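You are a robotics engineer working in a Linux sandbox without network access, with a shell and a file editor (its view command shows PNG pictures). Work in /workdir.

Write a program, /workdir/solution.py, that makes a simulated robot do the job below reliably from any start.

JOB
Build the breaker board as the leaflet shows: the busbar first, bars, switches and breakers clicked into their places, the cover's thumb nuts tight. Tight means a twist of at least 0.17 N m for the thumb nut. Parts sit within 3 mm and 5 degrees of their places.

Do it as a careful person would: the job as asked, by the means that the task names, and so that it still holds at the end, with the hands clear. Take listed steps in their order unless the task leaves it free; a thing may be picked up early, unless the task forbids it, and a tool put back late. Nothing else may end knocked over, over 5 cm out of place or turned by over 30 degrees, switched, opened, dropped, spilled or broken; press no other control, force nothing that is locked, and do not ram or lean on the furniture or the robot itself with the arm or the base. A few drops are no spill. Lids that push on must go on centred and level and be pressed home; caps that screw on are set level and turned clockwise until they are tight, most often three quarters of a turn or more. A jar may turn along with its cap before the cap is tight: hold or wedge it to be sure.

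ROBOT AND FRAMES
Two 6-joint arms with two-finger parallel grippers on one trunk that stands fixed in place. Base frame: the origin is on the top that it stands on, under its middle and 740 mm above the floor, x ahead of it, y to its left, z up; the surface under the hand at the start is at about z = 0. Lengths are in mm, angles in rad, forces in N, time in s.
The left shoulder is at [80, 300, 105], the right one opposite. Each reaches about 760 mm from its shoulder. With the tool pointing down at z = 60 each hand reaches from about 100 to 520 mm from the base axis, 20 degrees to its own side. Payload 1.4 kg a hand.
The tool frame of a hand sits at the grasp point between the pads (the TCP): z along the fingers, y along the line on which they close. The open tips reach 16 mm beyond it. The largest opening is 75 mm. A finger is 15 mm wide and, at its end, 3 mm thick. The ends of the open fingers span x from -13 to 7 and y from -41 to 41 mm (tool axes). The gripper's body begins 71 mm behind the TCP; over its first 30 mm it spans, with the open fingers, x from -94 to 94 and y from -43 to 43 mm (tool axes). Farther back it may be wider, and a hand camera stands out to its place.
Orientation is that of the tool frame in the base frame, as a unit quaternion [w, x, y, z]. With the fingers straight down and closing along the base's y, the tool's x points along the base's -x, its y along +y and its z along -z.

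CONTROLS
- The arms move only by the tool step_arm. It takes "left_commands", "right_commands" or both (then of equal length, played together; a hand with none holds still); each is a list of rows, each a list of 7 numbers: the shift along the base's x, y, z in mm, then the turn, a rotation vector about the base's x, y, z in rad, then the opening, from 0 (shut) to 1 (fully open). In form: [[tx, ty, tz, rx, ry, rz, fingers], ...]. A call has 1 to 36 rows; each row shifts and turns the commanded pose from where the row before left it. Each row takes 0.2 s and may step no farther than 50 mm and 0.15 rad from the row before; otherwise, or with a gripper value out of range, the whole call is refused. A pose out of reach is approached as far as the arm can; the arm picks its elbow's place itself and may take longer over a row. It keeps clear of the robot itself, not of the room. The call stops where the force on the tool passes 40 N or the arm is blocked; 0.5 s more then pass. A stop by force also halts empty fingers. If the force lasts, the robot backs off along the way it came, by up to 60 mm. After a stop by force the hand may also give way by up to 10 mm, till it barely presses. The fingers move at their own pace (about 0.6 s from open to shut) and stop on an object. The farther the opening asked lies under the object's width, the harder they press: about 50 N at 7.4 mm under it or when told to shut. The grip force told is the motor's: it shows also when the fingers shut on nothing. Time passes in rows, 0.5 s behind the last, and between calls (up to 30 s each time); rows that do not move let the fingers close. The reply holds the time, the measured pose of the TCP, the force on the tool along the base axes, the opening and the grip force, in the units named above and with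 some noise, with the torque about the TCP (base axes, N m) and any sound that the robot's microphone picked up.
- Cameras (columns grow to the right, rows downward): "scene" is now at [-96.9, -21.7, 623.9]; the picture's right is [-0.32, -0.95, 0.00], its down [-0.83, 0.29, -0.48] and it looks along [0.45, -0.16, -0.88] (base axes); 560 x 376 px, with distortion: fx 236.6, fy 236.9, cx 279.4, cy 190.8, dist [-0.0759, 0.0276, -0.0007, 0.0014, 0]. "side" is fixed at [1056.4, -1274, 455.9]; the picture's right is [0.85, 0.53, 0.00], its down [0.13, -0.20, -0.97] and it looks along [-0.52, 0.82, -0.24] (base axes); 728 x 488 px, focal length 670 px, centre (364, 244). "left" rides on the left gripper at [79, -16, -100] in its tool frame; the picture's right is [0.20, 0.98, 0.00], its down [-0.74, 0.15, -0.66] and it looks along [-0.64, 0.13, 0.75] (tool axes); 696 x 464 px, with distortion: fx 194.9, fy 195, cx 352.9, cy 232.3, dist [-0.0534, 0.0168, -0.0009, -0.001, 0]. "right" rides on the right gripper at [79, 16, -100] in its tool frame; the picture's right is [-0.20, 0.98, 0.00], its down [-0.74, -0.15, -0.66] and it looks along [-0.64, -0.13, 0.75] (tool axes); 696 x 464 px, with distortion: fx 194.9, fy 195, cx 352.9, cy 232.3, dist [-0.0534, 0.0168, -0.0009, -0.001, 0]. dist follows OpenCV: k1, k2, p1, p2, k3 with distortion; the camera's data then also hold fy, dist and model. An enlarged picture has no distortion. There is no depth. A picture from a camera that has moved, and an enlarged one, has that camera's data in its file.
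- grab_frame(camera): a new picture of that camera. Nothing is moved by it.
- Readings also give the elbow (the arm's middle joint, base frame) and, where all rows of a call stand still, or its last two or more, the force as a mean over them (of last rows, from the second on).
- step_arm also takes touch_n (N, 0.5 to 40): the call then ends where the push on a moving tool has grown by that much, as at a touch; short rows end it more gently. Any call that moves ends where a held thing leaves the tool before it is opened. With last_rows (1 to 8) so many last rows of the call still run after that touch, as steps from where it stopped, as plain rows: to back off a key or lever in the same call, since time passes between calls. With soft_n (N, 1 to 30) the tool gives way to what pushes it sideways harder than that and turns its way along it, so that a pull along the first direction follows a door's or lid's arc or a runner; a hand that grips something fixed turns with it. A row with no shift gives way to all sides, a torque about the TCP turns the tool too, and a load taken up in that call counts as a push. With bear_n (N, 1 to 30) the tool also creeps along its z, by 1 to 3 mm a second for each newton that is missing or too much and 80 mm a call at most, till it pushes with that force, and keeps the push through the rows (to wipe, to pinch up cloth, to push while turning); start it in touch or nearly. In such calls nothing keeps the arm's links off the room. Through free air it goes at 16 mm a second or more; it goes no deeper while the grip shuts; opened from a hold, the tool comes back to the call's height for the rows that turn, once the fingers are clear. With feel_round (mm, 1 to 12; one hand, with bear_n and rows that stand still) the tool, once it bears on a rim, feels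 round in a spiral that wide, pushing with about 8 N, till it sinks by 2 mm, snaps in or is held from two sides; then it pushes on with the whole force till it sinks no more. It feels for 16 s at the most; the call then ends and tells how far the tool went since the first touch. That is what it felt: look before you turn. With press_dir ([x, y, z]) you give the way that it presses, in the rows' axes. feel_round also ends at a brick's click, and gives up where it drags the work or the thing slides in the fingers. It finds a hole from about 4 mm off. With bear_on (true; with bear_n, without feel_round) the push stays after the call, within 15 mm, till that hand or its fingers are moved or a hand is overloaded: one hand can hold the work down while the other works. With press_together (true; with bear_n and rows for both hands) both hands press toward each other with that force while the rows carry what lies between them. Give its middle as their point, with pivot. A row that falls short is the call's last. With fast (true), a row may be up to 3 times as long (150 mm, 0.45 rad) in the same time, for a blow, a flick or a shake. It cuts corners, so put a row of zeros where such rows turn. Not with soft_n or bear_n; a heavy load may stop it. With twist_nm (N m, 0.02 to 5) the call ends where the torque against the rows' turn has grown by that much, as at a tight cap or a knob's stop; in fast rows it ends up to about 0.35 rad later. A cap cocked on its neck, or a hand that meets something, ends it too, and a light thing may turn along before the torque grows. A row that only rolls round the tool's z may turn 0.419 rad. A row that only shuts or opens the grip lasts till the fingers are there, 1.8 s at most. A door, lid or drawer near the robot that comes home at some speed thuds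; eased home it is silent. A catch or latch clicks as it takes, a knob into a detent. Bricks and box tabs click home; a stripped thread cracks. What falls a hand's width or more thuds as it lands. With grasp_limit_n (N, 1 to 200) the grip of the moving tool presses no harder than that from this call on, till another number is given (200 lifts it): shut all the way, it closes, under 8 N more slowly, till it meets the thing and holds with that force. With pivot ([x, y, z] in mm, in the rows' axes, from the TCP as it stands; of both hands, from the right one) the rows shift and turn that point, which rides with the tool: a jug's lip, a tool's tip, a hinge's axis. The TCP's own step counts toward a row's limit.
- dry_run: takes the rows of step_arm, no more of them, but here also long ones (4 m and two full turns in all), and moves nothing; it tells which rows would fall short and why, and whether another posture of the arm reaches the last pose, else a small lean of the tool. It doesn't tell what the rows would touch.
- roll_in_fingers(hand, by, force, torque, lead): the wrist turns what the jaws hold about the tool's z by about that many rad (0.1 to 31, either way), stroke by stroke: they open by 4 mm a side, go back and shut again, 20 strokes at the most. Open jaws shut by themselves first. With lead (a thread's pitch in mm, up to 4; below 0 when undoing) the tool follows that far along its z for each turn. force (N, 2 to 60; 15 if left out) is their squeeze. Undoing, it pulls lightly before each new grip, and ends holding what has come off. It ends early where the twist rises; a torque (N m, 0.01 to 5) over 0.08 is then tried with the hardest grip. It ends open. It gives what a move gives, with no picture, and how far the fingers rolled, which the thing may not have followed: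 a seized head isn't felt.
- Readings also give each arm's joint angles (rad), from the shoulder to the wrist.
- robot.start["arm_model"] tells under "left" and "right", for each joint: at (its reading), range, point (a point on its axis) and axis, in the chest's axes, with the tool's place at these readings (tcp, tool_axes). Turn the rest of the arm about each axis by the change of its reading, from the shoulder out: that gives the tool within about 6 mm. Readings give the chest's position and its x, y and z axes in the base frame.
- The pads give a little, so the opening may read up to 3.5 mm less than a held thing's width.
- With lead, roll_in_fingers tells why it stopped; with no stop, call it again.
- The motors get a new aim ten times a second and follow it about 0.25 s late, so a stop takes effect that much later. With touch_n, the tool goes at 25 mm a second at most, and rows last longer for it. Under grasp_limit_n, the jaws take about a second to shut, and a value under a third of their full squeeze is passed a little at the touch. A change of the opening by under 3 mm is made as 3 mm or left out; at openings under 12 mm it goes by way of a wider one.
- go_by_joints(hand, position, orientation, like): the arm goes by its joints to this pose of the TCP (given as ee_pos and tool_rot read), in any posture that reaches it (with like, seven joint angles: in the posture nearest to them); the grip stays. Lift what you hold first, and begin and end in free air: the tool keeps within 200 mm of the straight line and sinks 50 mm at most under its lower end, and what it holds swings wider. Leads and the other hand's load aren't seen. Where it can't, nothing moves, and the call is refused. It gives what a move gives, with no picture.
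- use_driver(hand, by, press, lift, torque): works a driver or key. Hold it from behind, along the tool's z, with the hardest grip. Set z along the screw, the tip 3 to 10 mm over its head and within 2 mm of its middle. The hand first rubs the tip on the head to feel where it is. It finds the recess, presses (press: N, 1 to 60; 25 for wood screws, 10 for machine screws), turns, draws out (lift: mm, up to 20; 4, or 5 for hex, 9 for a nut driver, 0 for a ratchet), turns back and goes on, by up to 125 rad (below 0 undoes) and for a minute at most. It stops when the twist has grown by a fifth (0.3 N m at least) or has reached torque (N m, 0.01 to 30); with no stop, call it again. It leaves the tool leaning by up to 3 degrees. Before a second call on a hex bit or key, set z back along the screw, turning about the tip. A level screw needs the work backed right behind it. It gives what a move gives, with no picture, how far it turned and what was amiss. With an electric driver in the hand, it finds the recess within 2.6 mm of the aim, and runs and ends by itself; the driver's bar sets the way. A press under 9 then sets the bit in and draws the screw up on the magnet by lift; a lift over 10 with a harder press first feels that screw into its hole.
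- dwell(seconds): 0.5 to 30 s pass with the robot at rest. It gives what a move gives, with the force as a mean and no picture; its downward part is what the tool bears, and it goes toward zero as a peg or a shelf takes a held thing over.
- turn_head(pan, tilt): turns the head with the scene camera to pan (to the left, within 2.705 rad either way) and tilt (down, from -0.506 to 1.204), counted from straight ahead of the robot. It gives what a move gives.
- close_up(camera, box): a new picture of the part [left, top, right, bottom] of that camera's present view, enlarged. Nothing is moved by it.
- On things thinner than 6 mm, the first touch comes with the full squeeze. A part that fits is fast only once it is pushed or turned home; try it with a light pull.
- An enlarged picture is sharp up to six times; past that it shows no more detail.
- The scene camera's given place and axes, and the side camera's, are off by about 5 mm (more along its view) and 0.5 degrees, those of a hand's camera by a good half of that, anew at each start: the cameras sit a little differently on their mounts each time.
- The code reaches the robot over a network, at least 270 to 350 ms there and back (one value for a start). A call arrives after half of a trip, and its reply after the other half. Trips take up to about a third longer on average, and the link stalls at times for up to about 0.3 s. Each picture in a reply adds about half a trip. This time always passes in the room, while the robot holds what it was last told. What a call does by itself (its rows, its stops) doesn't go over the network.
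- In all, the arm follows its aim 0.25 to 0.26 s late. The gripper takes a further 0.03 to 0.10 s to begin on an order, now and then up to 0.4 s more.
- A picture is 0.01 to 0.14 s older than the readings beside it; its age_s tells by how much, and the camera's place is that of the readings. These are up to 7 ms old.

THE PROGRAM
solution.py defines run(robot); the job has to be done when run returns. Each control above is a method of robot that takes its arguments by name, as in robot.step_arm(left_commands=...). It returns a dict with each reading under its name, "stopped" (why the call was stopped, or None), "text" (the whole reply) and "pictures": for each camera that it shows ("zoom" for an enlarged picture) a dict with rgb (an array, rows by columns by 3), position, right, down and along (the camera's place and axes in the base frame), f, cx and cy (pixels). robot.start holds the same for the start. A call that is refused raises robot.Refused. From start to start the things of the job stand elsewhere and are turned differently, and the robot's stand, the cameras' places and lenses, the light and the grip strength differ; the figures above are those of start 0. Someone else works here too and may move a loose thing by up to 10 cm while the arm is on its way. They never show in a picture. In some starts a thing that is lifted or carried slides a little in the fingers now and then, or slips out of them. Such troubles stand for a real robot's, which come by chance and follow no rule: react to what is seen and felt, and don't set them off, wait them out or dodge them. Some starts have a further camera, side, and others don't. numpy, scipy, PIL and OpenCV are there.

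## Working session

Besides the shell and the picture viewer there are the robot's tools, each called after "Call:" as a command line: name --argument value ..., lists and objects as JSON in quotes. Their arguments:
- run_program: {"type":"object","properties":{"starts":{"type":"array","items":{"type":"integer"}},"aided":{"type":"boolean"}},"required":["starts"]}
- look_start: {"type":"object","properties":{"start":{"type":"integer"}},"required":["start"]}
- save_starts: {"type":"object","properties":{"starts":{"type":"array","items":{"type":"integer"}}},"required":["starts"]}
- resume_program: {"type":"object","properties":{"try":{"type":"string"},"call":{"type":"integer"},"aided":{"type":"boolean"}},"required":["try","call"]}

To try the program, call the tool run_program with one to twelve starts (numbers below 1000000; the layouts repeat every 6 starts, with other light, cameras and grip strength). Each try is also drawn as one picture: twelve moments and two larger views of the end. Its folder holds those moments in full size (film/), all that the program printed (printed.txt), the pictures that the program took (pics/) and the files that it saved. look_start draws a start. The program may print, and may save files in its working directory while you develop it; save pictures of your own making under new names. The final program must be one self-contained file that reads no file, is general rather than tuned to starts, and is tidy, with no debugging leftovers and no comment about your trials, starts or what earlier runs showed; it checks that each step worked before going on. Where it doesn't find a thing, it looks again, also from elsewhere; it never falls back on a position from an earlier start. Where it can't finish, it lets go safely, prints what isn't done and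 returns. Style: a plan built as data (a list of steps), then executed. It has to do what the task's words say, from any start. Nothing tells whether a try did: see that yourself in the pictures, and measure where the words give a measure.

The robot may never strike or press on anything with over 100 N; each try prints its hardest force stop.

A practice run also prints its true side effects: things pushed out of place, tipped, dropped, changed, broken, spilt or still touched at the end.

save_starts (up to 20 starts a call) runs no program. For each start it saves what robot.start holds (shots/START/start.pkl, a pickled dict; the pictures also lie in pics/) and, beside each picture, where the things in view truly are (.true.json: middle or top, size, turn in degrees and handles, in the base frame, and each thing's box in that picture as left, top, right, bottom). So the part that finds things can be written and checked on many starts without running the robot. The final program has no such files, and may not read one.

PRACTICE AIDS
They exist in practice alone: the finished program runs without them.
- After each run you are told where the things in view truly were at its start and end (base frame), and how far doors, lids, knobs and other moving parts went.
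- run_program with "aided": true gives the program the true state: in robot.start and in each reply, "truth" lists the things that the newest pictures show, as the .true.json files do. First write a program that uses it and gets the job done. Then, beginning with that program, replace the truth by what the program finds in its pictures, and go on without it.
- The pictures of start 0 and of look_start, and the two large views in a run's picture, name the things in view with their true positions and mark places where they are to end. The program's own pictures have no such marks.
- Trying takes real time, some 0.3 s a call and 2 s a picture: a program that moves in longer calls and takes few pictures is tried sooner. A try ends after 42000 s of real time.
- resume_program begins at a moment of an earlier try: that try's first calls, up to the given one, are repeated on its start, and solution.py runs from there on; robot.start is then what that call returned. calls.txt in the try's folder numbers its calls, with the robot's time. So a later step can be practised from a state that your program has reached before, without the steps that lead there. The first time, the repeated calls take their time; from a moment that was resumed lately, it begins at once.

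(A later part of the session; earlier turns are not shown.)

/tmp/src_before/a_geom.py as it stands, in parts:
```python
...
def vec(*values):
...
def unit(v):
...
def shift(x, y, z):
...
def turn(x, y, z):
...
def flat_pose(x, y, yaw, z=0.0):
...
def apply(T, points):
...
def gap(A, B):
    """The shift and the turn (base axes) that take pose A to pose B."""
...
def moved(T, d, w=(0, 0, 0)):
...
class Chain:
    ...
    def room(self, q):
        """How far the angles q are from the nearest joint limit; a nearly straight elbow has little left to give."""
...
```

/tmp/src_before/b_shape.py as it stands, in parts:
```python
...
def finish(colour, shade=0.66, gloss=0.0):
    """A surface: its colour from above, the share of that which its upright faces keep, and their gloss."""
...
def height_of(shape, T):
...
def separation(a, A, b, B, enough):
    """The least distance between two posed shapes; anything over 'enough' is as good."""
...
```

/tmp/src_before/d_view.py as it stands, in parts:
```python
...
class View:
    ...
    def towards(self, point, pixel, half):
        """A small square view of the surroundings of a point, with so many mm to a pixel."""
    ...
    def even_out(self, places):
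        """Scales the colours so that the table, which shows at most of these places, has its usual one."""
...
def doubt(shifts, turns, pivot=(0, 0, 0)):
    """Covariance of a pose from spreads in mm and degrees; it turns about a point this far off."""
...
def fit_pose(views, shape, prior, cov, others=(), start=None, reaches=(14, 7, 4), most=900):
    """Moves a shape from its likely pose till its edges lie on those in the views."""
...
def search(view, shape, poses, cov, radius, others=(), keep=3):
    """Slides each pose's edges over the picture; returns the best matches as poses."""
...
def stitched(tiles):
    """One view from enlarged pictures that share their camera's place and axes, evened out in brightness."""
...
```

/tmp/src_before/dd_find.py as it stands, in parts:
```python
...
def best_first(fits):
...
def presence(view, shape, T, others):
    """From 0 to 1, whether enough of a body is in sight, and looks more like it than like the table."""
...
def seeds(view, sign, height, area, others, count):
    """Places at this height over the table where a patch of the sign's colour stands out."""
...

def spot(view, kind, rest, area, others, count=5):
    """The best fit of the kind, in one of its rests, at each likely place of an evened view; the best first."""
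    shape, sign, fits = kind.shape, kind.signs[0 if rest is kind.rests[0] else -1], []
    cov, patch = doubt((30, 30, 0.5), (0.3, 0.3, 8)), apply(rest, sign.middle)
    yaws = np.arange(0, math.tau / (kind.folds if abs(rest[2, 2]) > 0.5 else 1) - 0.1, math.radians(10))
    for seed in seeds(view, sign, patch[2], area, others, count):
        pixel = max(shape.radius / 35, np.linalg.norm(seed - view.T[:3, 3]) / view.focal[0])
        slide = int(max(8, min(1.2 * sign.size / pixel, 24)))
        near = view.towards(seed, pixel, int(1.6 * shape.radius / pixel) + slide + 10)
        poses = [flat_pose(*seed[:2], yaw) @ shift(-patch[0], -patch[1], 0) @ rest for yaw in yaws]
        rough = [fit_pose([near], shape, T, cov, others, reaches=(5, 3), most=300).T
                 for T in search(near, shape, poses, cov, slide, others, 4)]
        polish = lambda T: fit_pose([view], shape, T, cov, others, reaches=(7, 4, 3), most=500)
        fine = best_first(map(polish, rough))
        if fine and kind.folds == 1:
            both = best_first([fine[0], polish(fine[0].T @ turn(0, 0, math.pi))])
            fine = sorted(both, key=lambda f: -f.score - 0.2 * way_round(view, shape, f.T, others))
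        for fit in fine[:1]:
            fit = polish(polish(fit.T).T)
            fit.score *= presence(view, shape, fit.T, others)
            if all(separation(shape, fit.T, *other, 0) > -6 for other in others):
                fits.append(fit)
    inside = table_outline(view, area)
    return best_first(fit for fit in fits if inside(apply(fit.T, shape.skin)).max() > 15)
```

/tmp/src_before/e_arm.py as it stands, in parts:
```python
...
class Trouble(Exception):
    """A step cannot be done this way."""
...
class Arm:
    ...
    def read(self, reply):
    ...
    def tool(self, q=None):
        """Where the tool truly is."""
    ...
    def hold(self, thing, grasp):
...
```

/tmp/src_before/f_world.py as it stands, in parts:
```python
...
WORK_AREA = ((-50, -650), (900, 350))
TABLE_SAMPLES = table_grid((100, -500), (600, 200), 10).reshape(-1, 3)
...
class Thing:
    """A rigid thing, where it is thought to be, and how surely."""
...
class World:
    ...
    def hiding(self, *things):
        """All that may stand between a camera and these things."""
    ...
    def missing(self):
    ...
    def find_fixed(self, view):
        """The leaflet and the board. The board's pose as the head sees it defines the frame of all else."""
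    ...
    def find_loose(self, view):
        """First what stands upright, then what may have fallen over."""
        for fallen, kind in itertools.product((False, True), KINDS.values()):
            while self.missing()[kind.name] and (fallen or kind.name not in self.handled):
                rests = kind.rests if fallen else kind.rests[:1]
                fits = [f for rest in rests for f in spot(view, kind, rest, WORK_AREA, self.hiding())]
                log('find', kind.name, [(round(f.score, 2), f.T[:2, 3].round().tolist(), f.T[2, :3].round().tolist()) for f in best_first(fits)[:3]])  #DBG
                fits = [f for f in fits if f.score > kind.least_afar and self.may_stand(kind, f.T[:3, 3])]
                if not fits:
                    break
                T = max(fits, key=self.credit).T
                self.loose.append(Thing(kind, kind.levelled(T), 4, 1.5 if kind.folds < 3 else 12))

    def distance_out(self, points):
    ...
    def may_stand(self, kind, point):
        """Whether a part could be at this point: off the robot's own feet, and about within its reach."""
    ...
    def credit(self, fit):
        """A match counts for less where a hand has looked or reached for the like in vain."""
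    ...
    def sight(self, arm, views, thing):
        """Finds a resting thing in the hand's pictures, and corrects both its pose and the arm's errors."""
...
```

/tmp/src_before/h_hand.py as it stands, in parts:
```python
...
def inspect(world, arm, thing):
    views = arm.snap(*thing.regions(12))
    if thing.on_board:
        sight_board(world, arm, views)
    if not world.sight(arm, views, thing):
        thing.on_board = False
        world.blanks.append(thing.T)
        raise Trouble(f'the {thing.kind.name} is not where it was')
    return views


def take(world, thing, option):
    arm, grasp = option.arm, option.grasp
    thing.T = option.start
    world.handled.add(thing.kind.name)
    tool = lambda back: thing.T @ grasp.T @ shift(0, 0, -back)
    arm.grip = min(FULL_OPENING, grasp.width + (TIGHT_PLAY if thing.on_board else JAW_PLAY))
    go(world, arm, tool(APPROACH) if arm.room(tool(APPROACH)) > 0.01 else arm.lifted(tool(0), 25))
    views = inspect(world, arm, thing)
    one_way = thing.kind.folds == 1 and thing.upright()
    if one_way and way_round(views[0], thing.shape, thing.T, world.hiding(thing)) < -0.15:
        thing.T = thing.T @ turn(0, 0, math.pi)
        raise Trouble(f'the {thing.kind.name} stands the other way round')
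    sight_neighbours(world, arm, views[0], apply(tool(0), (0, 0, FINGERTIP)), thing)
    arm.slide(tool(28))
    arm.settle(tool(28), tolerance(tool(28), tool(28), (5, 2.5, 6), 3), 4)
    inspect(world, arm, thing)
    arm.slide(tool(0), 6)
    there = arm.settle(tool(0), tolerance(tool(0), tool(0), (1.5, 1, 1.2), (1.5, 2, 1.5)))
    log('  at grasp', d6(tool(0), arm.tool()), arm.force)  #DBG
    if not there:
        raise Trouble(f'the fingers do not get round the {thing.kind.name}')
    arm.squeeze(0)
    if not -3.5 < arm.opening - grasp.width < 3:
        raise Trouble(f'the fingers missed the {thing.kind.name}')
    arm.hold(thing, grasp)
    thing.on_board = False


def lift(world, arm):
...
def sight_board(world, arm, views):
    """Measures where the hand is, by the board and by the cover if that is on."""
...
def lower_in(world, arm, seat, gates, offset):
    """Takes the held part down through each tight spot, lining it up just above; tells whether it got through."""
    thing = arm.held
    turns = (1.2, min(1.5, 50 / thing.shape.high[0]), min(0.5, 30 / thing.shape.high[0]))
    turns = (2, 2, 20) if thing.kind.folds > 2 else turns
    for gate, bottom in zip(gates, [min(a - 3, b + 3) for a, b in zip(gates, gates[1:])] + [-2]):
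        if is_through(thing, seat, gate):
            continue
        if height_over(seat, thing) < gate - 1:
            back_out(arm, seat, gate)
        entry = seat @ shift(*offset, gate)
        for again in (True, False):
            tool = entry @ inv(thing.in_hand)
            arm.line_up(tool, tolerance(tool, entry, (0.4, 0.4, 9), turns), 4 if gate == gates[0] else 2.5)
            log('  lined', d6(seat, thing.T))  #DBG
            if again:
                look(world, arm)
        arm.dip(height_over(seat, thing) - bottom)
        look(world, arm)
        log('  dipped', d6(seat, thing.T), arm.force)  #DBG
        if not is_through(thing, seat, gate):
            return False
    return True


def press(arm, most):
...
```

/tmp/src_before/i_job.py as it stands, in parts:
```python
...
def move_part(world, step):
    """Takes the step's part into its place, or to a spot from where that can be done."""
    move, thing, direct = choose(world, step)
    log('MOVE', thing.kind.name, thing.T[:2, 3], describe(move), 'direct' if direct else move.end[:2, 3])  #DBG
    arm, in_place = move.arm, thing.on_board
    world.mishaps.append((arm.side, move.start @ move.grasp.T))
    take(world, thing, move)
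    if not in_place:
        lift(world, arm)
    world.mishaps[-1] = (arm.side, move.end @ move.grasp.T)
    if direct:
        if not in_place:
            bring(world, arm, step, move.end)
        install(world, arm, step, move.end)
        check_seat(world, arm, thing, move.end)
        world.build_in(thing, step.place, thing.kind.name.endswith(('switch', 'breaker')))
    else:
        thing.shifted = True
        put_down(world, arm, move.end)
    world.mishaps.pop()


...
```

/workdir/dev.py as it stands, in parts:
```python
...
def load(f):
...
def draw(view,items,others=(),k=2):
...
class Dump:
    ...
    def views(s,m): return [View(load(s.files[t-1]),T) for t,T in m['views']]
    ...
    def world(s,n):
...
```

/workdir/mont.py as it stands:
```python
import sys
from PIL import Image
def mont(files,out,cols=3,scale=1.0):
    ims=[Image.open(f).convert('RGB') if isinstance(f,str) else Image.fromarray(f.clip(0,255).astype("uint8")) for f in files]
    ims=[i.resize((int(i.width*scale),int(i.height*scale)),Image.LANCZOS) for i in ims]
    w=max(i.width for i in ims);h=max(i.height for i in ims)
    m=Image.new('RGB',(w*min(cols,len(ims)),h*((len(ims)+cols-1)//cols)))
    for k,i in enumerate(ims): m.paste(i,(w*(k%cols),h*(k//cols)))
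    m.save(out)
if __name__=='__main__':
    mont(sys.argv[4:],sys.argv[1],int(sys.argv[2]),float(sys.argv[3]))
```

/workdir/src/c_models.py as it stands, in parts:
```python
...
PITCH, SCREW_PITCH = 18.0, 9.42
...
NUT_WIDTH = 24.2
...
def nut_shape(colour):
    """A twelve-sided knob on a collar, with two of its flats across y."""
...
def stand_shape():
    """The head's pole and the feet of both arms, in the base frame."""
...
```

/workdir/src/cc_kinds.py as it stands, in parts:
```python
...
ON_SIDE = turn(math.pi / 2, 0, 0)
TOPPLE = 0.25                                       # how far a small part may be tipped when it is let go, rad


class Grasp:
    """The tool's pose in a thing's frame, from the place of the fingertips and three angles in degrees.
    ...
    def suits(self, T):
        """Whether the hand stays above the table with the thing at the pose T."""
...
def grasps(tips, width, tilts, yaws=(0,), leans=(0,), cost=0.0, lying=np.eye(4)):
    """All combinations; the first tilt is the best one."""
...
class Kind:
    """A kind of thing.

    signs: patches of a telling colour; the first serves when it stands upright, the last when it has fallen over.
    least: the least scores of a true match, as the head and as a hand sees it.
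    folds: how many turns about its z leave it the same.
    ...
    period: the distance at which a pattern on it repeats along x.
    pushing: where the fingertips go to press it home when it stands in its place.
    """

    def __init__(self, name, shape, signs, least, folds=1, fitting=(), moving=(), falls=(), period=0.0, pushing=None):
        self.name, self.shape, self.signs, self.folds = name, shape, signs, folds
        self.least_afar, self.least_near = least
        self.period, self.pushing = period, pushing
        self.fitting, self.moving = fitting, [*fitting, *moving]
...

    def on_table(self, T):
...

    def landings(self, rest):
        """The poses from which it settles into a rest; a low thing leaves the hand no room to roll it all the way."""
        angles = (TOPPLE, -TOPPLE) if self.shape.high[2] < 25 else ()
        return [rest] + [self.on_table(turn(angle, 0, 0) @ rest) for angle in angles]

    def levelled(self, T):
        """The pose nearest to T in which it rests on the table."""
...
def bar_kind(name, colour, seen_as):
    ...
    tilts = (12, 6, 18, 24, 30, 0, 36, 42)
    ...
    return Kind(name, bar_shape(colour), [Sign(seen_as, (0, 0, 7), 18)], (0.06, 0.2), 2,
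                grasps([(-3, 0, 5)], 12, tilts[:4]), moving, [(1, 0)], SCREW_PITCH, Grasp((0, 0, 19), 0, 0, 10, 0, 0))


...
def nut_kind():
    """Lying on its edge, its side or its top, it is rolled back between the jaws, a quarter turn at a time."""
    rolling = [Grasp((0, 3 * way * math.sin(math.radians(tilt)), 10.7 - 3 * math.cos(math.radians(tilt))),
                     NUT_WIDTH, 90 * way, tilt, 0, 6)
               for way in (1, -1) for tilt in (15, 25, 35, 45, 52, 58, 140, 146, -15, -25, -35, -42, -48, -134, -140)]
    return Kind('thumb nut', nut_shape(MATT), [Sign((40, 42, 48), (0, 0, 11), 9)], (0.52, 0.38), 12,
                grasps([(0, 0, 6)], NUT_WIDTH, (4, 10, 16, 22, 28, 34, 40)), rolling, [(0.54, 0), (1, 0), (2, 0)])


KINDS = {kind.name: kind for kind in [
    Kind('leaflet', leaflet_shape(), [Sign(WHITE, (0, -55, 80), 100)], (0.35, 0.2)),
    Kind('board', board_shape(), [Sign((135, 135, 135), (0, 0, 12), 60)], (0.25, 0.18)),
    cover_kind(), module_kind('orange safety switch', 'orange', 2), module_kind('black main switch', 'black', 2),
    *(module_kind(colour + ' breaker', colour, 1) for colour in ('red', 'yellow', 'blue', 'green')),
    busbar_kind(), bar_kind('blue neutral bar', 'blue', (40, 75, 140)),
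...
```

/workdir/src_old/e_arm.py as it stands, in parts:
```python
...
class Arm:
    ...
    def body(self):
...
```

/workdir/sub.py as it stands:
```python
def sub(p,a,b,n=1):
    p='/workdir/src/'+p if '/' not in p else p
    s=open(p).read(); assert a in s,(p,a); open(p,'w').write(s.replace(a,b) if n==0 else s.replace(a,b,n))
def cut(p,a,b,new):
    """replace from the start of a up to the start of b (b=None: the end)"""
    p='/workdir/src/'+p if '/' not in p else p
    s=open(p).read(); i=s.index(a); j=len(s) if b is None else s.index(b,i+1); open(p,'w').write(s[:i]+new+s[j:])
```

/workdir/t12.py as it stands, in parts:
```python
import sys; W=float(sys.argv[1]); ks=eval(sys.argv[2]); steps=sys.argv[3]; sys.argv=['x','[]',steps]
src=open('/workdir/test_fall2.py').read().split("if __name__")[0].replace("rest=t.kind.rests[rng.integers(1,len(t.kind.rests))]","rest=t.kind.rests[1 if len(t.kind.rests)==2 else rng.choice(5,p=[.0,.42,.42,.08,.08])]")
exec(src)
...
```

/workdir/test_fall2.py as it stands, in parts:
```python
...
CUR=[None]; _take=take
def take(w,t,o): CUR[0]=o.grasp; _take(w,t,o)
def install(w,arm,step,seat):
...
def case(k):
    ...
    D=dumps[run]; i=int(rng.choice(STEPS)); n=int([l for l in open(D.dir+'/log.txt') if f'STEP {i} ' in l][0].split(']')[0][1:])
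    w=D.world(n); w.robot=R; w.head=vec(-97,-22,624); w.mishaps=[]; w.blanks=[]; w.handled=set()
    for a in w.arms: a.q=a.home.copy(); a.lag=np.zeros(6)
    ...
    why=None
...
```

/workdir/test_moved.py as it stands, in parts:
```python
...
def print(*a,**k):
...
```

```bash
cd /workdir && ls runs/055_start309/pics | grep png | sort -n | sed -n '1,400p' | awk -F_ '$1>=215 && $1<=300' | tr '\n' ' '; sed -n '205,235p' runs/055_start309/calls.txt | tr '\n' ';'; cat t7.py; python3 - <<'EOF'
exec(open('/workdir/dev.py').read())
P='/workdir/runs/055_start309/pics/'
v=stitched([load(P+f'{k}_zoom.png') for k in range(232,241)]); a=v.towards(vec(319,-20,28),0.5,220).rgb
v=stitched([load(P+f'{k}_zoom.png') for k in range(268,277)]); b=v.towards(vec(319,-20,28),0.5,220).rgb
v=stitched([load(P+f'{k}_zoom.png') for k in range(281,290)]); c=v.towards(vec(319,-20,28),0.5,220).rgb
mont([a,b,c],'/tmp/m.png',3)
EOF
```

```text
222_right.png 223_zoom.png 231_scene.png 232_zoom.png 233_zoom.png 234_zoom.png 235_zoom.png 236_zoom.png 237_zoom.png 238_zoom.png 239_zoom.png 240_zoom.png 243_scene.png 244_zoom.png 245_zoom.png 246_zoom.png 247_zoom.png 248_zoom.png 249_zoom.png 250_zoom.png 251_zoom.png 252_zoom.png 255_scene.png 256_zoom.png 257_zoom.png 258_zoom.png 259_zoom.png 260_zoom.png 261_zoom.png 262_zoom.png 263_zoom.png 264_zoom.png 267_right.png 268_zoom.png 269_zoom.png 270_zoom.png 271_zoom.png 272_zoom.png 273_zoom.png 274_zoom.png 275_zoom.png 276_zoom.png 280_left.png 281_zoom.png 282_zoom.png 283_zoom.png 284_zoom.png 285_zoom.png 286_zoom.png 287_zoom.png 288_zoom.png 289_zoom.png 293_left.png 294_zoom.png 295_zoom.png 296_zoom.png 297_zoom.png 298_zoom.png 299_zoom.png 300_zoom.png 205 347.1 s close_up;206 347.6 s close_up;207 348.1 s close_up;208 348.7 s close_up;209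 349.2 s close_up;210 349.8 s close_up;211 381.6 s turn_head;212 381.9 s grab_frame;213 382.4 s close_up;214 383.0 s close_up;215 383.5 s close_up;216 384.1 s close_up;217 384.6 s close_up;218 385.1 s close_up;219 385.6 s close_up;220 386.1 s close_up;221 386.6 s close_up;222 405.4 s turn_head;223 405.8 s grab_frame;224 406.3 s close_up;225 406.8 s close_up;226 407.3 s close_up;227 407.9 s close_up;228 408.4 s close_up;229 408.9 s close_up;230 409.4 s close_up;231 409.9 s close_up;232 410.4 s close_up;233 433.7 s step_arm;234 434.0 s grab_frame;235 434.5 s close_up;exec(open('/workdir/dev.py').read())
import time
def log(*a):
    if a[0]=='find' and ('bar' in a[1] or 'nut' in a[1]): print(*a)
run='049_start204'
def pan(a):
    v=stitched([load(f'runs/{run}/pics/{k:03d}_zoom.png') for k in range(a,a+9)]); v.even_out(TABLE_SAMPLES); return v
w=Dump('040_start66').world(15); w.fixed=[]; w.loose=[]; w.board=None
for a in w.arms: a.q=a.home.copy()
v=pan(9); w.find_fixed(v)
w.handled=KINDS['blue neutral bar']; w.wanted['busbar']=0
for a in (111,123,134):
    v=pan(a); w.loose=[]; t0=time.time(); w.find_loose(v); print(a,dict(w.missing()),round(time.time()-t0))
    t=[t for t in w.loose if 'neutral' in t.kind.name]
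    if t:
        t=t[0]; print(t.T.round(2))
        n=v.towards(apply(t.T,t.shape.middle),0.6,110); n.rgb=np.clip(n.rgb,0,255).astype(np.uint8)
        Image.fromarray(np.hstack([cv2.resize(n.rgb,None,fx=2,fy=2),draw(n,[(t.shape,t.T)])])).save(f'pics/ly{a}.png')
```

View /tmp/m.png

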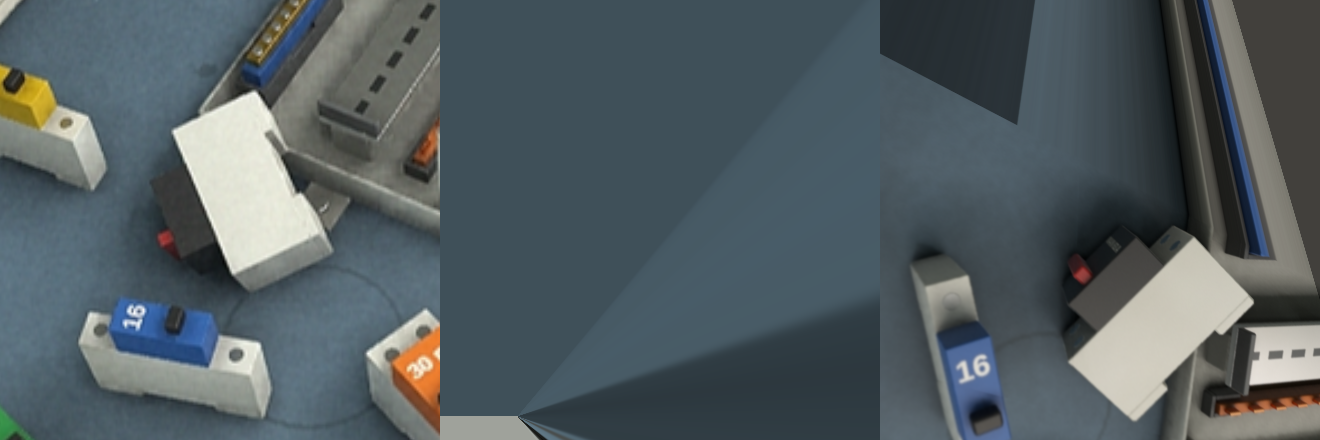

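```bash
cd /workdir && awk '{gsub(/[\[\]]/," "); b=$4; if($5>b)b=$5; if($6>b)b=$6; print $1,$2,$3,b,$3-b}' /tmp/n3.out | sort -k5 -g | head -5; wc -l /tmp/n3.out; cat > l1.py <<'EOF'
exec(open('/workdir/dev.py').read())
import time
def log(*a):
    if a[0]=='find' and 'black' in a[1]: print(*a)
run='055_start309'
def pan(a):
    v=stitched([load(f'runs/{run}/pics/{k:03d}_zoom.png') for k in range(a,a+9)]); v.even_out(TABLE_SAMPLES); return v
if not __import__('os').path.exists('/tmp/w309.pkl'):
    w=Dump('056_start303').world(15); w.fixed=[]; w.loose=[]; w.board=None
    for a in w.arms: a.q=a.home.copy()
    v=pan(9); w.find_fixed(v)
    for n in ('busbar','blue neutral bar','green earth bar'): w.wanted[n]=0
    w.handled={'black main switch'}
    v=pan(232); w.find_loose(v); print(w.missing())
    pickle.dump([(t.kind.name,t.T) for t in w.fixed+w.loose],open('/tmp/w309.pkl','wb'))
others=[(stand_shape(),np.eye(4))]+[(KINDS[n].shape,T) for n,T in pickle.load(open('/tmp/w309.pkl','rb'))]
def settled(shape,T,eye,others):
    along=unit(apply(T,shape.middle)-eye)
    for _ in range(6):
        T=moved(T,along*min(height_of(shape,T),*(separation(shape,T,*o,30) for o in others)))
    return T
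def spot2(view, kind, rest, area, others, count=5, lean=10):
    shape, sign, fits = kind.shape, kind.signs[0 if rest is kind.rests[0] else -1], []
    cov, patch = doubt((30, 30, 0.5), (lean, lean, 8)), apply(rest, sign.middle)
    yaws = np.arange(0, math.tau / (kind.folds if abs(rest[2, 2]) > 0.9 else 1) - 0.1, math.radians(10))
    for seed in seeds(view, sign, patch[2]+10, area, others, count):
        pixel = max(shape.radius / 35, np.linalg.norm(seed - view.T[:3, 3]) / view.focal[0])
        slide = int(max(8, min(1.2 * sign.size / pixel, 24)))
        near = view.towards(seed, pixel, int(1.6 * shape.radius / pixel) + slide + 10)
        poses = [flat_pose(*seed[:2], yaw,10) @ shift(-patch[0], -patch[1], 0) @ rest for yaw in yaws]
        rough = [fit_pose([near], shape, T, cov, others, reaches=(7,5,4, 3), most=300).T
                 for T in search(near, shape, poses, doubt((30,30,.5),(.3,.3,8)), slide, others, 4)]
        polish = lambda T: fit_pose([view], shape, settled(shape,T,view.T[:3,3],others), cov, others, reaches=(7, 4, 3), most=500)
        fine = best_first(map(polish, rough))
        for fit in fine[:1]:
            fit = polish(polish(fit.T).T)
            p=presence(view, shape, fit.T, others)
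            print('   ',seed.round(),round(fit.score,2),round(p,2),apply(fit.T,shape.middle).round(),fit.T[2,:3].round(2), round(min(separation(shape, fit.T, *o, 0) for o in others),1))
            fit.score *= p; fits.append(fit)
    return best_first(fits)
if __name__=='__main__':
  K=KINDS['black main switch']; ims=[]
  for a in (232,244):
    v=pan(a); fs=[]
    for rest in K.rests:
        t=time.time(); print(a,rest[2,:3].round()); fs+=spot2(v,K,rest,WORK_AREA,others); print(round(time.time()-t,1),'s')
    f=best_first(fs)[0]
    n=v.towards(apply(f.T,K.shape.middle),0.6,110); n.rgb=np.clip(n.rgb,0,255).astype(np.uint8); ims.append(draw(n,[(K.shape,f.T)],others))
  mont(ims,'/tmp/m.png',2)
EOF
python3 l1.py
```

```text
0 /tmp/n3.out
find black main switch [(0.4, [330.0, -57.0], [0.0, 1.0, -0.0]), (0.4, [330.0, -57.0], [0.0, 1.0, -0.0]), (0.35, [339.0, -59.0], [1.0, -0.0, -0.0])]
Counter({'black main switch': 1})
232 [0. 0. 1.]
    [120.  10.  81.] 0.19 0.61 [110.   1. 121.] [ 0.13 -0.26  0.96] -0.8
    [136.  18.  81.] 0.19 0.6 [110.   1. 121.] [ 0.12 -0.26  0.96] -0.6
    [638. -60.  81.] 0.26 1.0 [661. -71.  58.] [-0.37  0.28  0.89] -1.3
1.5 s
232 [-1.  0.  0.]
    [334. -36.  28.] 0.63 1.0 [327. -25.  28.] [-0.96 -0.22 -0.18] 0
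    [ 158. -445.   28.] 0.23 1.0 [ 131. -480.   27.] [-0.97  0.22 -0.04] 0
    [480. 101.  28.] 0.35 1.0 [417.  98.  96.] [-0.36  0.1  -0.93] -0.4
    [587.  -6.  28.] 0.31 1.0 [567.  29.  36.] [-0.95 -0.11 -0.28] -1.0
    [675. -98.  28.] 0.29 1.0 [653. -79.  38.] [-0.98 -0.16 -0.09] -1.3
3.4 s
232 [1. 0. 0.]
    [334. -36.  28.] 0.67 1.0 [327. -25.  28.] [ 0.96  0.22 -0.19] 0
    [ 158. -445.   28.] 0.23 1.0 [ 131. -480.   27.] [ 0.97 -0.23 -0.04] 0
    [480. 101.  28.] 0.36 0.9 [422.  63.  95.] [0.99 0.15 0.06] 0
    [587.  -6.  28.] 0.23 1.0 [577.  29.  34.] [ 0.96  0.14 -0.24] -1.1
    [675. -98.  28.] 0.28 1.0 [654. -79.  37.] [ 0.98  0.16 -0.09] -1.0
3.4 s
232 [0. 1. 0.]
    [460. 114.  52.] 0.34 1.0 [458. 136.  80.] [-0.2   0.98  0.08] 0
    [580.  -6.  52.] 0.3 1.0 [603. -30.  76.] [0.13 0.94 0.32] -1.1
    [324. -36.  52.] 0.46 1.0 [323. -22.  43.] [ 0.01  1.   -0.07] 0
    [ 148. -432.   52.] 0.28 1.0 [ 176. -492.   44.] [ 0.09  0.96 -0.27] 0
    [ 701. -124.   52.] 0.37 1.0 [ 732. -109.   54.] [ 0.02  0.94 -0.34] -1.2
3.2 s
232 [ 0. -1.  0.]
    [460. 114.  52.] 0.34 1.0 [458. 136.  79.] [ 0.2  -0.98  0.08] 0
    [580.  -6.  52.] 0.26 1.0 [603. -27.  74.] [-0.09 -0.97  0.22] -0.8
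    [324. -36.  52.] 0.45 1.0 [322. -22.  43.] [-0.01 -1.   -0.07] 0
    [ 148. -432.   52.] 0.28 1.0 [ 176. -492.   44.] [-0.09 -0.96 -0.27] 0
    [ 701. -124.   52.] 0.28 1.0 [ 691. -122.   62.] [-0.27 -0.96 -0.07] -1.2
3.3 s
244 [0. 0. 1.]
    [114.   6.  81.] 0.1 0.44 [111.  -4. 107.] [-0.59  0.24  0.77] -2.3
    [138.  18.  81.] 0.1 0.58 [ 97.  16. 117.] [0.1  0.13 0.99] -0.2
    [632. -62.  81.] 0.22 0.55 [623. -74.  50.] [-0.36  0.28  0.89] 0
1.6 s
244 [-1.  0.  0.]
    [330. -39.  28.] 0.71 1.0 [323. -27.  28.] [-0.95 -0.21 -0.21] 0
    [ 155. -445.   28.] 0.23 1.0 [ 122. -465.   24.] [-0.99  0.16  0.  ] 0
    [476. 101.  28.] 0.36 0.92 [417.  59.  95.] [-0.99 -0.16  0.06] 0
    [580.  -6.  28.] 0.4 1.0 [587.  36.  38.] [-0.8  -0.46 -0.39] -1.3
    [ 678. -104.   28.] 0.28 1.0 [646. -80.  39.] [-0.99 -0.13 -0.07] -1.3
3.5 s
244 [1. 0. 0.]
    [330. -39.  28.] 0.75 1.0 [323. -27.  28.] [ 0.95  0.21 -0.21] 0
    [ 155. -445.   28.] 0.24 1.0 [ 117. -456.   22.] [ 0.99  0.1  -0.09] 0
    [476. 101.  28.] 0.36 0.92 [417.  59.  95.] [0.99 0.16 0.06] -0.0
    [580.  -6.  28.] 0.36 1.0 [593.  33.  38.] [ 0.77  0.5  -0.4 ] -1.3
    [ 678. -104.   28.] 0.28 1.0 [646. -80.  39.] [ 0.99  0.12 -0.08] -1.3
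3.5 s
244 [0. 1. 0.]
    [577.  -6.  52.] 0.3 1.0 [602. -32.  73.] [0.12 0.95 0.29] -0.0
    [460. 114.  52.] 0.25 1.0 [455. 139.  76.] [-0.    0.99  0.12] -0.2
    [ 145. -432.   52.] 0.31 1.0 [ 148. -466.   44.] [ 0.12  0.95 -0.3 ] 0
    [320. -39.  52.] 0.46 1.0 [311. -25.  46.] [ 0.33  0.94 -0.05] 0
    [ 698. -124.   52.] 0.31 1.0 [ 691. -120.   74.] [-0.43  0.77  0.47] 0
3.3 s
244 [ 0. -1.  0.]
    [577.  -6.  52.] 0.3 1.0 [601. -32.  73.] [-0.12 -0.95  0.29] -0.0
    [460. 114.  52.] 0.28 1.0 [501. 127.  66.] [ 0.01 -1.   -0.05] -1.1
    [ 145. -432.   52.] 0.3 1.0 [ 149. -467.   44.] [-0.1  -0.97 -0.23] 0
    [320. -39.  52.] 0.46 1.0 [311. -25.  46.] [-0.33 -0.94 -0.04] 0
    [ 698. -124.   52.] 0.24 1.0 [ 685. -124.   63.] [-0.28 -0.96 -0.05] -1.1
3.2 s
```

```bash
cd /workdir && PYTHONPATH=. python3 - <<'EOF'
from sub import sub
# kinds
sub('src/cc_kinds.py','''    pushing: where the fingertips go to press it home when it stands in its place.
    """

    def __init__(self, name, shape, signs, least, folds=1, fitting=(), moving=(), falls=(), period=0.0, pushing=None):
''','''    pushing: where the fingertips go to press it home when it stands in its place.
    facets: its shape as lit from above, for a thing whose outline is alike in all its rests.
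    """

    def __init__(self, name, shape, signs, least, folds=1, fitting=(), moving=(), falls=(), period=0.0, pushing=None,
                 facets=None):
''')
sub('src/cc_kinds.py','self.period, self.pushing = period, pushing','self.period, self.pushing, self.facets = period, pushing, facets')
sub('src/cc_kinds.py','''    def landings(self, rest):''','''    def yaws(self, rest):
        """The turns about the upright that make a difference to it in one of its rests."""
        return np.arange(0, math.tau / (self.folds if abs(rest[2, 2]) > 0.9 else 1) - 0.1, math.radians(10))

    def landings(self, rest):''')
sub('src/cc_kinds.py','''rolling, [(0.54, 0), (1, 0), (2, 0)])''','''rolling, [(0.54, 0), (1, 0), (2, 0)],
                facets=nut_shape(finish((90, 90, 95), 0.4)))''')
# finding
sub('src/dd_find.py','''def spot(view, kind, rest, area, others, count=5):
    """The best fit of the kind, in one of its rests, at each likely place of an evened view; the best first."""
    shape, sign, fits = kind.shape, kind.signs[0 if rest is kind.rests[0] else -1], []
    cov, patch = doubt((30, 30, 0.5), (0.3, 0.3, 8)), apply(rest, sign.middle)
    yaws = np.arange(0, math.tau / (kind.folds if abs(rest[2, 2]) > 0.5 else 1) - 0.1, math.radians(10))
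    for seed in seeds(view, sign, patch[2], area, others, count):
        pixel = max(shape.radius / 35, np.linalg.norm(seed - view.T[:3, 3]) / view.focal[0])
        slide = int(max(8, min(1.2 * sign.size / pixel, 24)))
        near = view.towards(seed, pixel, int(1.6 * shape.radius / pixel) + slide + 10)
        poses = [flat_pose(*seed[:2], yaw) @ shift(-patch[0], -patch[1], 0) @ rest for yaw in yaws]
        rough = [fit_pose([near], shape, T, cov, others, reaches=(5, 3), most=300).T
                 for T in search(near, shape, poses, cov, slide, others, 4)]
        polish = lambda T: fit_pose([view], shape, T, cov, others, reaches=(7, 4, 3), most=500)
        fine = best_first(map(polish, rough))
''','''def propped(shape, T, eye, others):
    """The pose slid along the line of sight till the body just touches the table or another body."""
    along = unit(apply(T, shape.middle) - eye)
    for _ in range(6):
        T = moved(T, along * min(height_of(shape, T), *(separation(shape, T, *other, 30) for other in others)))
    return T


def spot(view, kind, rest, area, others, raised=0):
    """The best fit of the kind, in one of its rests, at each likely place of an evened view; the best first.

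    If it is sought raised by so many mm, it may lean on whatever is there.
    """
    shape, sign, fits, eye = kind.shape, kind.signs[0 if rest is kind.rests[0] else -1], [], view.T[:3, 3]
    level, patch = doubt((30, 30, 0.5), (0.3, 0.3, 8)), apply(rest, sign.middle)
    cov, reaches = (level + doubt(0, (10, 10, 0)), (7, 5, 4, 3)) if raised else (level, (5, 3))
    for seed in seeds(view, sign, patch[2] + raised, area, others, 8 if raised else 5):
        pixel = max(shape.radius / 35, np.linalg.norm(seed - eye) / view.focal[0])
        slide = int(max(8, min(1.2 * sign.size / pixel, 24)))
        near = view.towards(seed, pixel, int(1.6 * shape.radius / pixel) + slide + 10)
        poses = [flat_pose(*seed[:2], yaw) @ shift(-patch[0], -patch[1], raised) @ rest for yaw in kind.yaws(rest)]
        rough = [fit_pose([near], shape, T, cov, others, reaches=reaches, most=300).T
                 for T in search(near, shape, poses, level, slide, others, 4)]
        polish = lambda T: fit_pose([view], shape, propped(shape, T, eye, others) if raised else T, cov, others,
                                    reaches=(7, 4, 3), most=500)
        fine = best_first(map(polish, rough))
''')
open('src/dd_find.py','a').write('''

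def way_it_lies(view, kind, T, others):
    """The pose T, turned over into another rest if the facets in a close view clearly show that one."""
    shape, middle, base = kind.facets, apply(T, kind.shape.middle), height_of(kind.shape, T)
    cov, near, fits = doubt((10, 10, 2), (1, 1, 8)), view.towards(middle, 0.4, 100), []
    for rest in kind.rests:
        poses = [flat_pose(*middle[:2], yaw, base) @ rest for yaw in kind.yaws(rest)]
        rough = [fit_pose([near], shape, P, cov, others, reaches=(5, 3), most=300).T
                 for P in search(near, shape, poses, cov, 40, others, 4)]
        fits += best_first(fit_pose([view], shape, P, cov, others, reaches=(7, 4, 3), most=500) for P in rough)
    alike = lambda fit: fit.T[:3, 2] @ T[:3, 2] > 0.99
    best = max(fits, key=lambda fit: fit.score + 0.08 * alike(fit), default=None)
    log('   lies', [(round(f.score, 2), round(math.degrees(math.acos(np.clip(f.T[2, 2], -1, 1))))) for f in best_first(fits)[:6]], best and alike(best))  #DBG
    if best is None or best.score < 0.45 or alike(best):
        return T
    lying = kind.levelled(best.T)
    return moved(lying, np.r_[(middle - apply(lying, shape.middle))[:2], base])
''')
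sub('src/f_world.py','''                rests = kind.rests if fallen else kind.rests[:1]
                fits = [f for rest in rests for f in spot(view, kind, rest, WORK_AREA, self.hiding())]
                log('find', kind.name, [(round(f.score, 2), f.T[:2, 3].round().tolist(), f.T[2, :3].round().tolist()) for f in best_first(fits)[:3]])  #DBG
                fits = [f for f in fits if f.score > kind.least_afar and self.may_stand(kind, f.T[:3, 3])]
                if not fits:
                    break
                T = max(fits, key=self.credit).T
                self.loose.append(Thing(kind, kind.levelled(T), 4, 1.5 if kind.folds < 3 else 12))
''','''                thing = self.find_one(view, kind, kind.rests if fallen else kind.rests[:1], fallen and self.handled)
                if thing is None:
                    break
                self.loose.append(thing)

    def find_one(self, view, kind, rests, may_lean):
        """The thing that fits best on the table, unless one that leans on something fits clearly better."""
        def best(raised):
            fits = [f for rest in rests for f in spot(view, kind, rest, WORK_AREA, self.hiding(), raised)]
            log('find', kind.name, raised, [(round(f.score, 2), f.T[:3, 3].round().tolist(), f.T[2, :3].round(1).tolist()) for f in best_first(fits)[:3]])  #DBG
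            fits = [f for f in fits if f.score > kind.least_afar and self.may_stand(kind, f.T[:3, 3])]
            return max(fits, key=self.credit, default=None)

        flat, turns = best(0), 1.5 if kind.folds < 3 else 12
        to_beat = max(0.55, self.credit(flat) + 0.12 if flat else 0)
        for leaning in map(best, (12, 45, 85) if may_lean and to_beat < 0.75 else ()):
            if leaning and self.credit(leaning) > to_beat:
                thing = Thing(kind, leaning.T, 4, turns)
                thing.cov += doubt((0, 0, 2.5), (3, 3, 1.5))
                return thing
        return flat and Thing(kind, kind.levelled(flat.T), 4, turns)
''')
# hands
sub('src/h_hand.py','''        sight_board(world, arm, views)
    if not world.sight(arm, views, thing):
        thing.on_board = False''','''        sight_board(world, arm, views)
    elif thing.kind.facets:
        thing.T = way_it_lies(views[-1], thing.kind, thing.T, world.hiding(thing))
    if not world.sight(arm, views, thing):
        thing.on_board = False''')
sub('src/h_hand.py','''def take(world, thing, option):
    arm, grasp''','''def take(world, thing, option):
    """Grasps a thing; tells whether it did, for from near by it may turn out to need another grasp."""
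    arm, grasp''')
sub('src/h_hand.py','''        raise Trouble(f'the {thing.kind.name} stands the other way round')
''','''        return False
    if thing.T[:3, 2] @ option.start[:3, 2] < 0.98 or min(arm.room(tool(back)) for back in (0, 28)) < -0.025:
        return False
''')
sub('src/h_hand.py','''    arm.hold(thing, grasp)
    thing.on_board = False
''','''    arm.hold(thing, grasp)
    thing.on_board = False
    return True
''')
sub('src/i_job.py','''    take(world, thing, move)
''','''    if not take(world, thing, move):
        return
''')
EOF
grep -n -A4 "def flat_pose" src/a_geom.py; grep -n -A22 "def inverse" src/a_geom.py;  grep -n -A6 "def room" src/a_geom.py; cat exp/tip.py; cat /tmp/n3.out | wc -l
```

```text
54:def flat_pose(x, y, yaw, z=0.0):
55-    return pose(rot((0, 0, yaw)), (x, y, z))
56-
57-
58-def inv(T):
115:    def inverse(self, goal, q=None):
116-        """Joint angles for a pose, whatever the limits; None where it is too far."""
117-        if q is None:
118-            d = goal[:3, 3] - self.points[0]
119-            q = self.at.copy()
120-            q[0] = math.atan2(d[1], d[0]) * self.axes[0][2]
121-            q[5] += rotvec_of(self.forward(q)[:3, :3].T @ goal[:3, :3])[2] * -self.axes[5][2]
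122-        q = np.array(q, float)
123-        scale = vec(1, 1, 1, 200, 200, 200)
124-        for _ in range(40):
125-            T, J = self.jacobian(q)
126-            miss = np.concatenate(gap(T, goal)) * scale
127-            if np.abs(miss).max() < 0.02:
128-                q[5] = (q[5] + math.pi) % math.tau - math.pi
129-                return q
130-            J = J * scale[:, None]
131-            step = np.linalg.solve(J.T @ J + 25 * np.eye(6), J.T @ miss)
132-            q += step * min(1.0, 0.4 / np.abs(step).max())
133-        return None
134-
135-    def room(self, q):
136-        """How far the angles q are from the nearest joint limit; a nearly straight elbow has little left to give."""
137-        if q is None:
135:    def room(self, q):
136-        """How far the angles q are from the nearest joint limit; a nearly straight elbow has little left to give."""
137-        if q is None:
138-            return -1.0
139-        low, high = q - self.limits[:, 0], self.limits[:, 1] - q
140-        return float(min(low.min(), high.min(), 0.4 * low[2] ** 2))
MAX_TROUBLES = 30
_lift, TIPPED = lift, set()
RNG = None
def lift(world, arm):
    """practice only: lays some modules over, low above the table, to rehearse standing them up again"""
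    global RNG
    RNG = RNG or np.random.default_rng(int(abs(SPY.start['right_ee_pos'][2]) * 1000))
    _lift(world, arm); thing = arm.held; key = len(world.built)
    if thing.kind.name.endswith(('switch', 'breaker')) and key not in TIPPED and abs(arm.grasp.width - 44.8) < .1 and thing.upright():
        TIPPED.add(key)
        if RNG.random() < 0.6:
            T = arm.tool()
            for sign in RNG.permutation([1, -1]):
                axis = T[:3, 1] * sign * (0.62 if 'switch' in thing.kind.name else 0.45)
                goal = moved(T, (0, 0, 0), axis)
                goal = moved(goal, (12 - height_of(thing.shape, goal @ thing.in_hand)) * UP)
                q = arm.angles(goal, arm.q)
                if arm.chain.room(q) > 0.02 and clearance(world, arm, q) > 9:
                    arm.slide(goal); arm.held = None; arm.squeeze(75); log('TIPPED', thing.kind.name)
                    raise Trouble('practice: laid over')
0
```

```bash
cd /workdir && PYTHONPATH=. python3 - <<'EOF'
from sub import sub
sub('src/dd_find.py','''    lying = kind.levelled(best.T)
''','''    lying = kind.levelled(min((best.T @ twin for twin in kind.twins), key=lambda P: np.linalg.norm(gap(T, P)[1])))
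''')
sub('test_fall2.py','def take(w,t,o): CUR[0]=o.grasp; _take(w,t,o)','def take(w,t,o): CUR[0]=o.grasp; return _take(w,t,o)\nway_it_lies=lambda v,k,T,o:T')
EOF
cat > n4.py <<'EOF'
exec(open('dev.py').read())
K=KINDS['thumb nut']
G=lambda t,d=3,way=1:Grasp((0,d*way*math.sin(math.radians(t)),10.7-d*math.cos(math.radians(t))),NUT_WIDTH,90*way,t,0,6)
for phi in (0,14,-14,49,63,76,90,104,180):
    T=K.on_table(turn(math.radians(phi),0,0))
    for way in (1,-1):
        ok=[t for t in range(-180,181,2) if G(t,3,way).suits(T)]
        print(phi,way,[ (a,b) for a,b in zip([x for x in ok if x-2 not in ok],[x for x in ok if x+2 not in ok])],end=' | ')
    print()
EOF
python3 n4.py; sleep 240; wc -l /tmp/n3.out
```

```text
0 1 [(-38, 46)] | 0 -1 [(-38, 46)] | 
14 1 [(-52, 32)] | 14 -1 [(-24, 60)] | 
-14 1 [(-24, 60)] | -14 -1 [(-52, 32)] | 
49 1 [(-88, -2)] | 49 -1 [(10, 96)] | 
63 1 [(-102, -16)] | 63 -1 [(24, 110)] | 
76 1 [(-114, -28)] | 76 -1 [(38, 124)] | 
90 1 [(-128, -44)] | 90 -1 [(52, 136)] | 
104 1 [(-142, -56)] | 104 -1 [(66, 152)] | 
180 1 [(-180, -136), (144, 180)] | 180 -1 [(-180, -136), (144, 180)] | 
80 /tmp/n3.outTraceback (most recent call last):
  File "<stdin>", line 5, in <module>
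  File "/workdir/sub.py", line 3, in sub
    s=open(p).read(); assert a in s,(p,a); open(p,'w').write(s.replace(a,b) if n==0 else s.replace(a,b,n))
      ~~~~^^^
FileNotFoundError: [Errno 2] No such file or directory: '/workdir/src/test_fall2.py'
```

```bash
cd /workdir && PYTHONPATH=. python3 - <<'EOF'
from sub import sub
sub('./test_fall2.py','def take(w,t,o): CUR[0]=o.grasp; _take(w,t,o)','def take(w,t,o): CUR[0]=o.grasp; return _take(w,t,o)\nway_it_lies=lambda v,k,T,o:T')
sub('src/cc_kinds.py','''TOPPLE = 0.25                                       # how far a small part may be tipped when it is let go, rad
''','')
sub('src/cc_kinds.py','''    facets: its shape as lit''','''    topple: how far it may be tipped about its x when it is let go, rad.
    facets: its shape as lit''')
sub('src/cc_kinds.py','''                 facets=None):''','''                 topple=0.0, facets=None):''')
sub('src/cc_kinds.py','self.period, self.pushing, self.facets = period, pushing, facets','self.period, self.pushing, self.topple, self.facets = period, pushing, topple, facets')
sub('src/cc_kinds.py','''        angles = (TOPPLE, -TOPPLE) if self.shape.high[2] < 25 else ()
        return [rest] + [self.on_table(turn(angle, 0, 0) @ rest) for angle in angles]''','''        return [rest] + [self.on_table(turn(way * self.topple, 0, 0) @ rest) for way in (1, -1) if self.topple]''')
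sub('src/cc_kinds.py','''                grasps([(-3, 0, 5)], 12, tilts[:4]), moving, [(1, 0)], SCREW_PITCH, Grasp((0, 0, 19), 0, 0, 10, 0, 0))''','''                grasps([(-3, 0, 5)], 12, tilts[:4]), moving, [(1, 0)], SCREW_PITCH, Grasp((0, 0, 19), 0, 0, 10, 0, 0),
                topple=0.25)''')
sub('src/cc_kinds.py','''    rolling = [Grasp((0, 3 * way * math.sin(math.radians(tilt)), 10.7 - 3 * math.cos(math.radians(tilt))),
                     NUT_WIDTH, 90 * way, tilt, 0, 6)
               for way in (1, -1) for tilt in (15, 25, 35, 45, 52, 58, 140, 146, -15, -25, -35, -42, -48, -134, -140)]
''','''    rolling = []
    for way, roll in itertools.product((1, -1), (24, 56, 50, 62, 80, 148, 142, 154)):
        tilt = 4 - way * roll
        tip = (0, 3 * way * math.sin(math.radians(tilt)), 10.7 - 3 * math.cos(math.radians(tilt)))
        rolling.append(Grasp(tip, NUT_WIDTH, 90 * way, tilt, 0, 6))
''')
sub('src/cc_kinds.py','''                facets=nut_shape''','''                topple=0.4, facets=nut_shape''')
EOF
awk '{gsub(/[\[\]]/," "); b=$4; if($5>b)b=$5; if($6>b)b=$6; print $1,$2,$3,b,$3-b}' /tmp/n3.out | sort -k5 -g | head -8; wc -l /tmp/n3.out; sed -i 's/^    w=D.world(n); w.robot=R;/    w=D.world(n); w.robot=R;/' test_fall2.py; timeout 550 python3 test_fall2.py "range(18)" "[12,13]"
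```

```text
040_start61 822 0.09 0.09 0
040_start62 1129 0.73 0.55 0.18
041_start74 1070 0.72 0.54 0.18
040_start67 1057 0.69 0.49 0.2
040_start68 1024 0.73 0.53 0.2
041_start74 1077 0.73 0.53 0.2
040_start65 1054 0.69 0.48 0.21
040_start68 1031 0.73 0.52 0.21
80 /tmp/n3.out
0 L 1 thumb  [ 268. -247.] [0. 1. 0.] moves 2 detours [] low spare [] ok {} 6s
6 L 1 thumb  [ 217. -276.] [0. 1. 0.] moves 1 detours [] low spare [] FAIL {'the thumb nut cannot be grasped': 12} 12s
12 L 1 thumb  [ 292. -252.] [0. 1. 1.] moves 0 detours [] low spare [] FAIL {'the thumb nut cannot be grasped': 12} 17s
1 L 2 thumb  [ 295. -280.] [ 0.  0. -1.] moves 4 detours [] low spare [] ok {} 8s
7 L 2 thumb  [ 348. -316.] [0. 1. 0.] moves 2 detours [] low spare [] ok {} 5s
13 L 2 thumb  [ 273. -285.] [ 0.  0. -1.] moves 3 detours [] low spare [] ok {} 5s
2 L 3 thumb  [ 241. -192.] [0. 1. 1.] moves 1 detours [] low spare [] ok {} 1s
8 L 3 thumb  [ 229. -217.] [0. 1. 1.] moves 2 detours [] low spare [] ok {} 4s
14 L 3 thumb  [ 227. -263.] [0. 1. 0.] moves 3 detours [] low spare [] ok {} 6s
3 L 4 thumb  [208. -74.] [0. 1. 1.] moves 1 detours [] low spare [] ok {} 2s
9 L 4 thumb  [225. -64.] [ 0.  0. -1.] moves 4 detours [] low spare [] ok {} 22s
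15 L 4 thumb  [248. -74.] [0. 1. 0.] moves 2 detours [] low spare [] ok {} 4s
4 L 5 thumb  [ 287. -196.] [ 0.  0. -1.] moves 3 detours [] low spare [] ok {} 15s
10 L 5 thumb  [ 273. -257.] [ 0.  0. -1.] moves 3 detours [] low spare [] ok {} 6s
16 L 5 thumb  [ 301. -219.] [0. 1. 0.] moves 0 detours [] low spare [] FAIL {'the thumb nut cannot be grasped': 12} 13s
5 L 0 thumb  [ 332. -283.] [ 0.  0. -1.] moves 3 detours [] low spare [] ok {} 13s
11 L 0 thumb  [ 397. -289.] [ 0.  0. -1.] moves 4 detours [] low spare [] ok {} 27s
17 L 0 thumb  [ 374. -290.] [ 0.  0. -1.] moves 3 detours [] low spare [] ok {} 25s
```

```bash
cd /workdir && PYTHONPATH=. python3 - <<'EOF'
from sub import sub
sub('src/cc_kinds.py','(24, 56, 50, 62, 80, 148, 142, 154)','(56, 50, 62, 148, 142, 154, 24, 38, 76, 90, 104, 118, 168)')
EOF
timeout 550 python3 test_fall2.py "[6,12,16]" "[12,13]" v | cut -c1-200 | uniq | grep -v "^TROUBLE" | head -40
```

```text
6 L 1 thumb  [ 217. -276.] [0. 1. 0.] moves 4 detours [] low spare [] ok {} 21s
MOVE thumb nut [ 325.3 -324.66] right cost 4.5 tip [0. 0. 6.] tilt 22 w 24 direct
 travel right [ 311. -342. 63.] height 0 spare 1 margins [22 22]
 travel right [ 259. -160. 127.] height 145 spare 1.0 margins [14. 19.]
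MOVE thumb nut [ 217.26 -275.54] right cost 12.6 tip [ 0. -3. 11.] tilt 100 w 24 [ 216.23 -417.58]
 travel right [ 217. -304. 61.] height 145 spare 1.0 margins [12. 22.]
 travel right [ 218. -414. 53.] height 70 spare 1.0 margins [12. 22.]
MOVE thumb nut [ 217.71 -414.6 ] right cost 9.6 tip [ 0. -3. 9.] tilt 66 w 24 [ 250.79 -466.62]
 travel right [ 233. -384. 65.] height 95 spare 1.0 margins [14. 22.]
 travel right [ 252. -462. 50.] height 120 spare 1 margins [22 22]
MOVE thumb nut [ 250.79 -466.62] right cost 1.5 tip [0. 0. 6.] tilt 10 w 24 direct
 travel right [ 240. -464. 66.] height 70 spare 1.0 margins [11. 22.]
 travel right [ 492. -220. 128.] height 95 spare -0.5 margins [22. 19.]
 travel right [ 225. -590. 124.] height 0 spare 1 margins [22 22]
12 L 1 thumb  [ 292. -252.] [0. 1. 1.] moves 0 detours [] low spare [] FAIL {'the thumb nut cannot be grasped': 12} 18s
16 L 5 thumb  [ 301. -219.] [0. 1. 0.] moves 0 detours [] low spare [] FAIL {'the thumb nut cannot be grasped': 12} 15s
```

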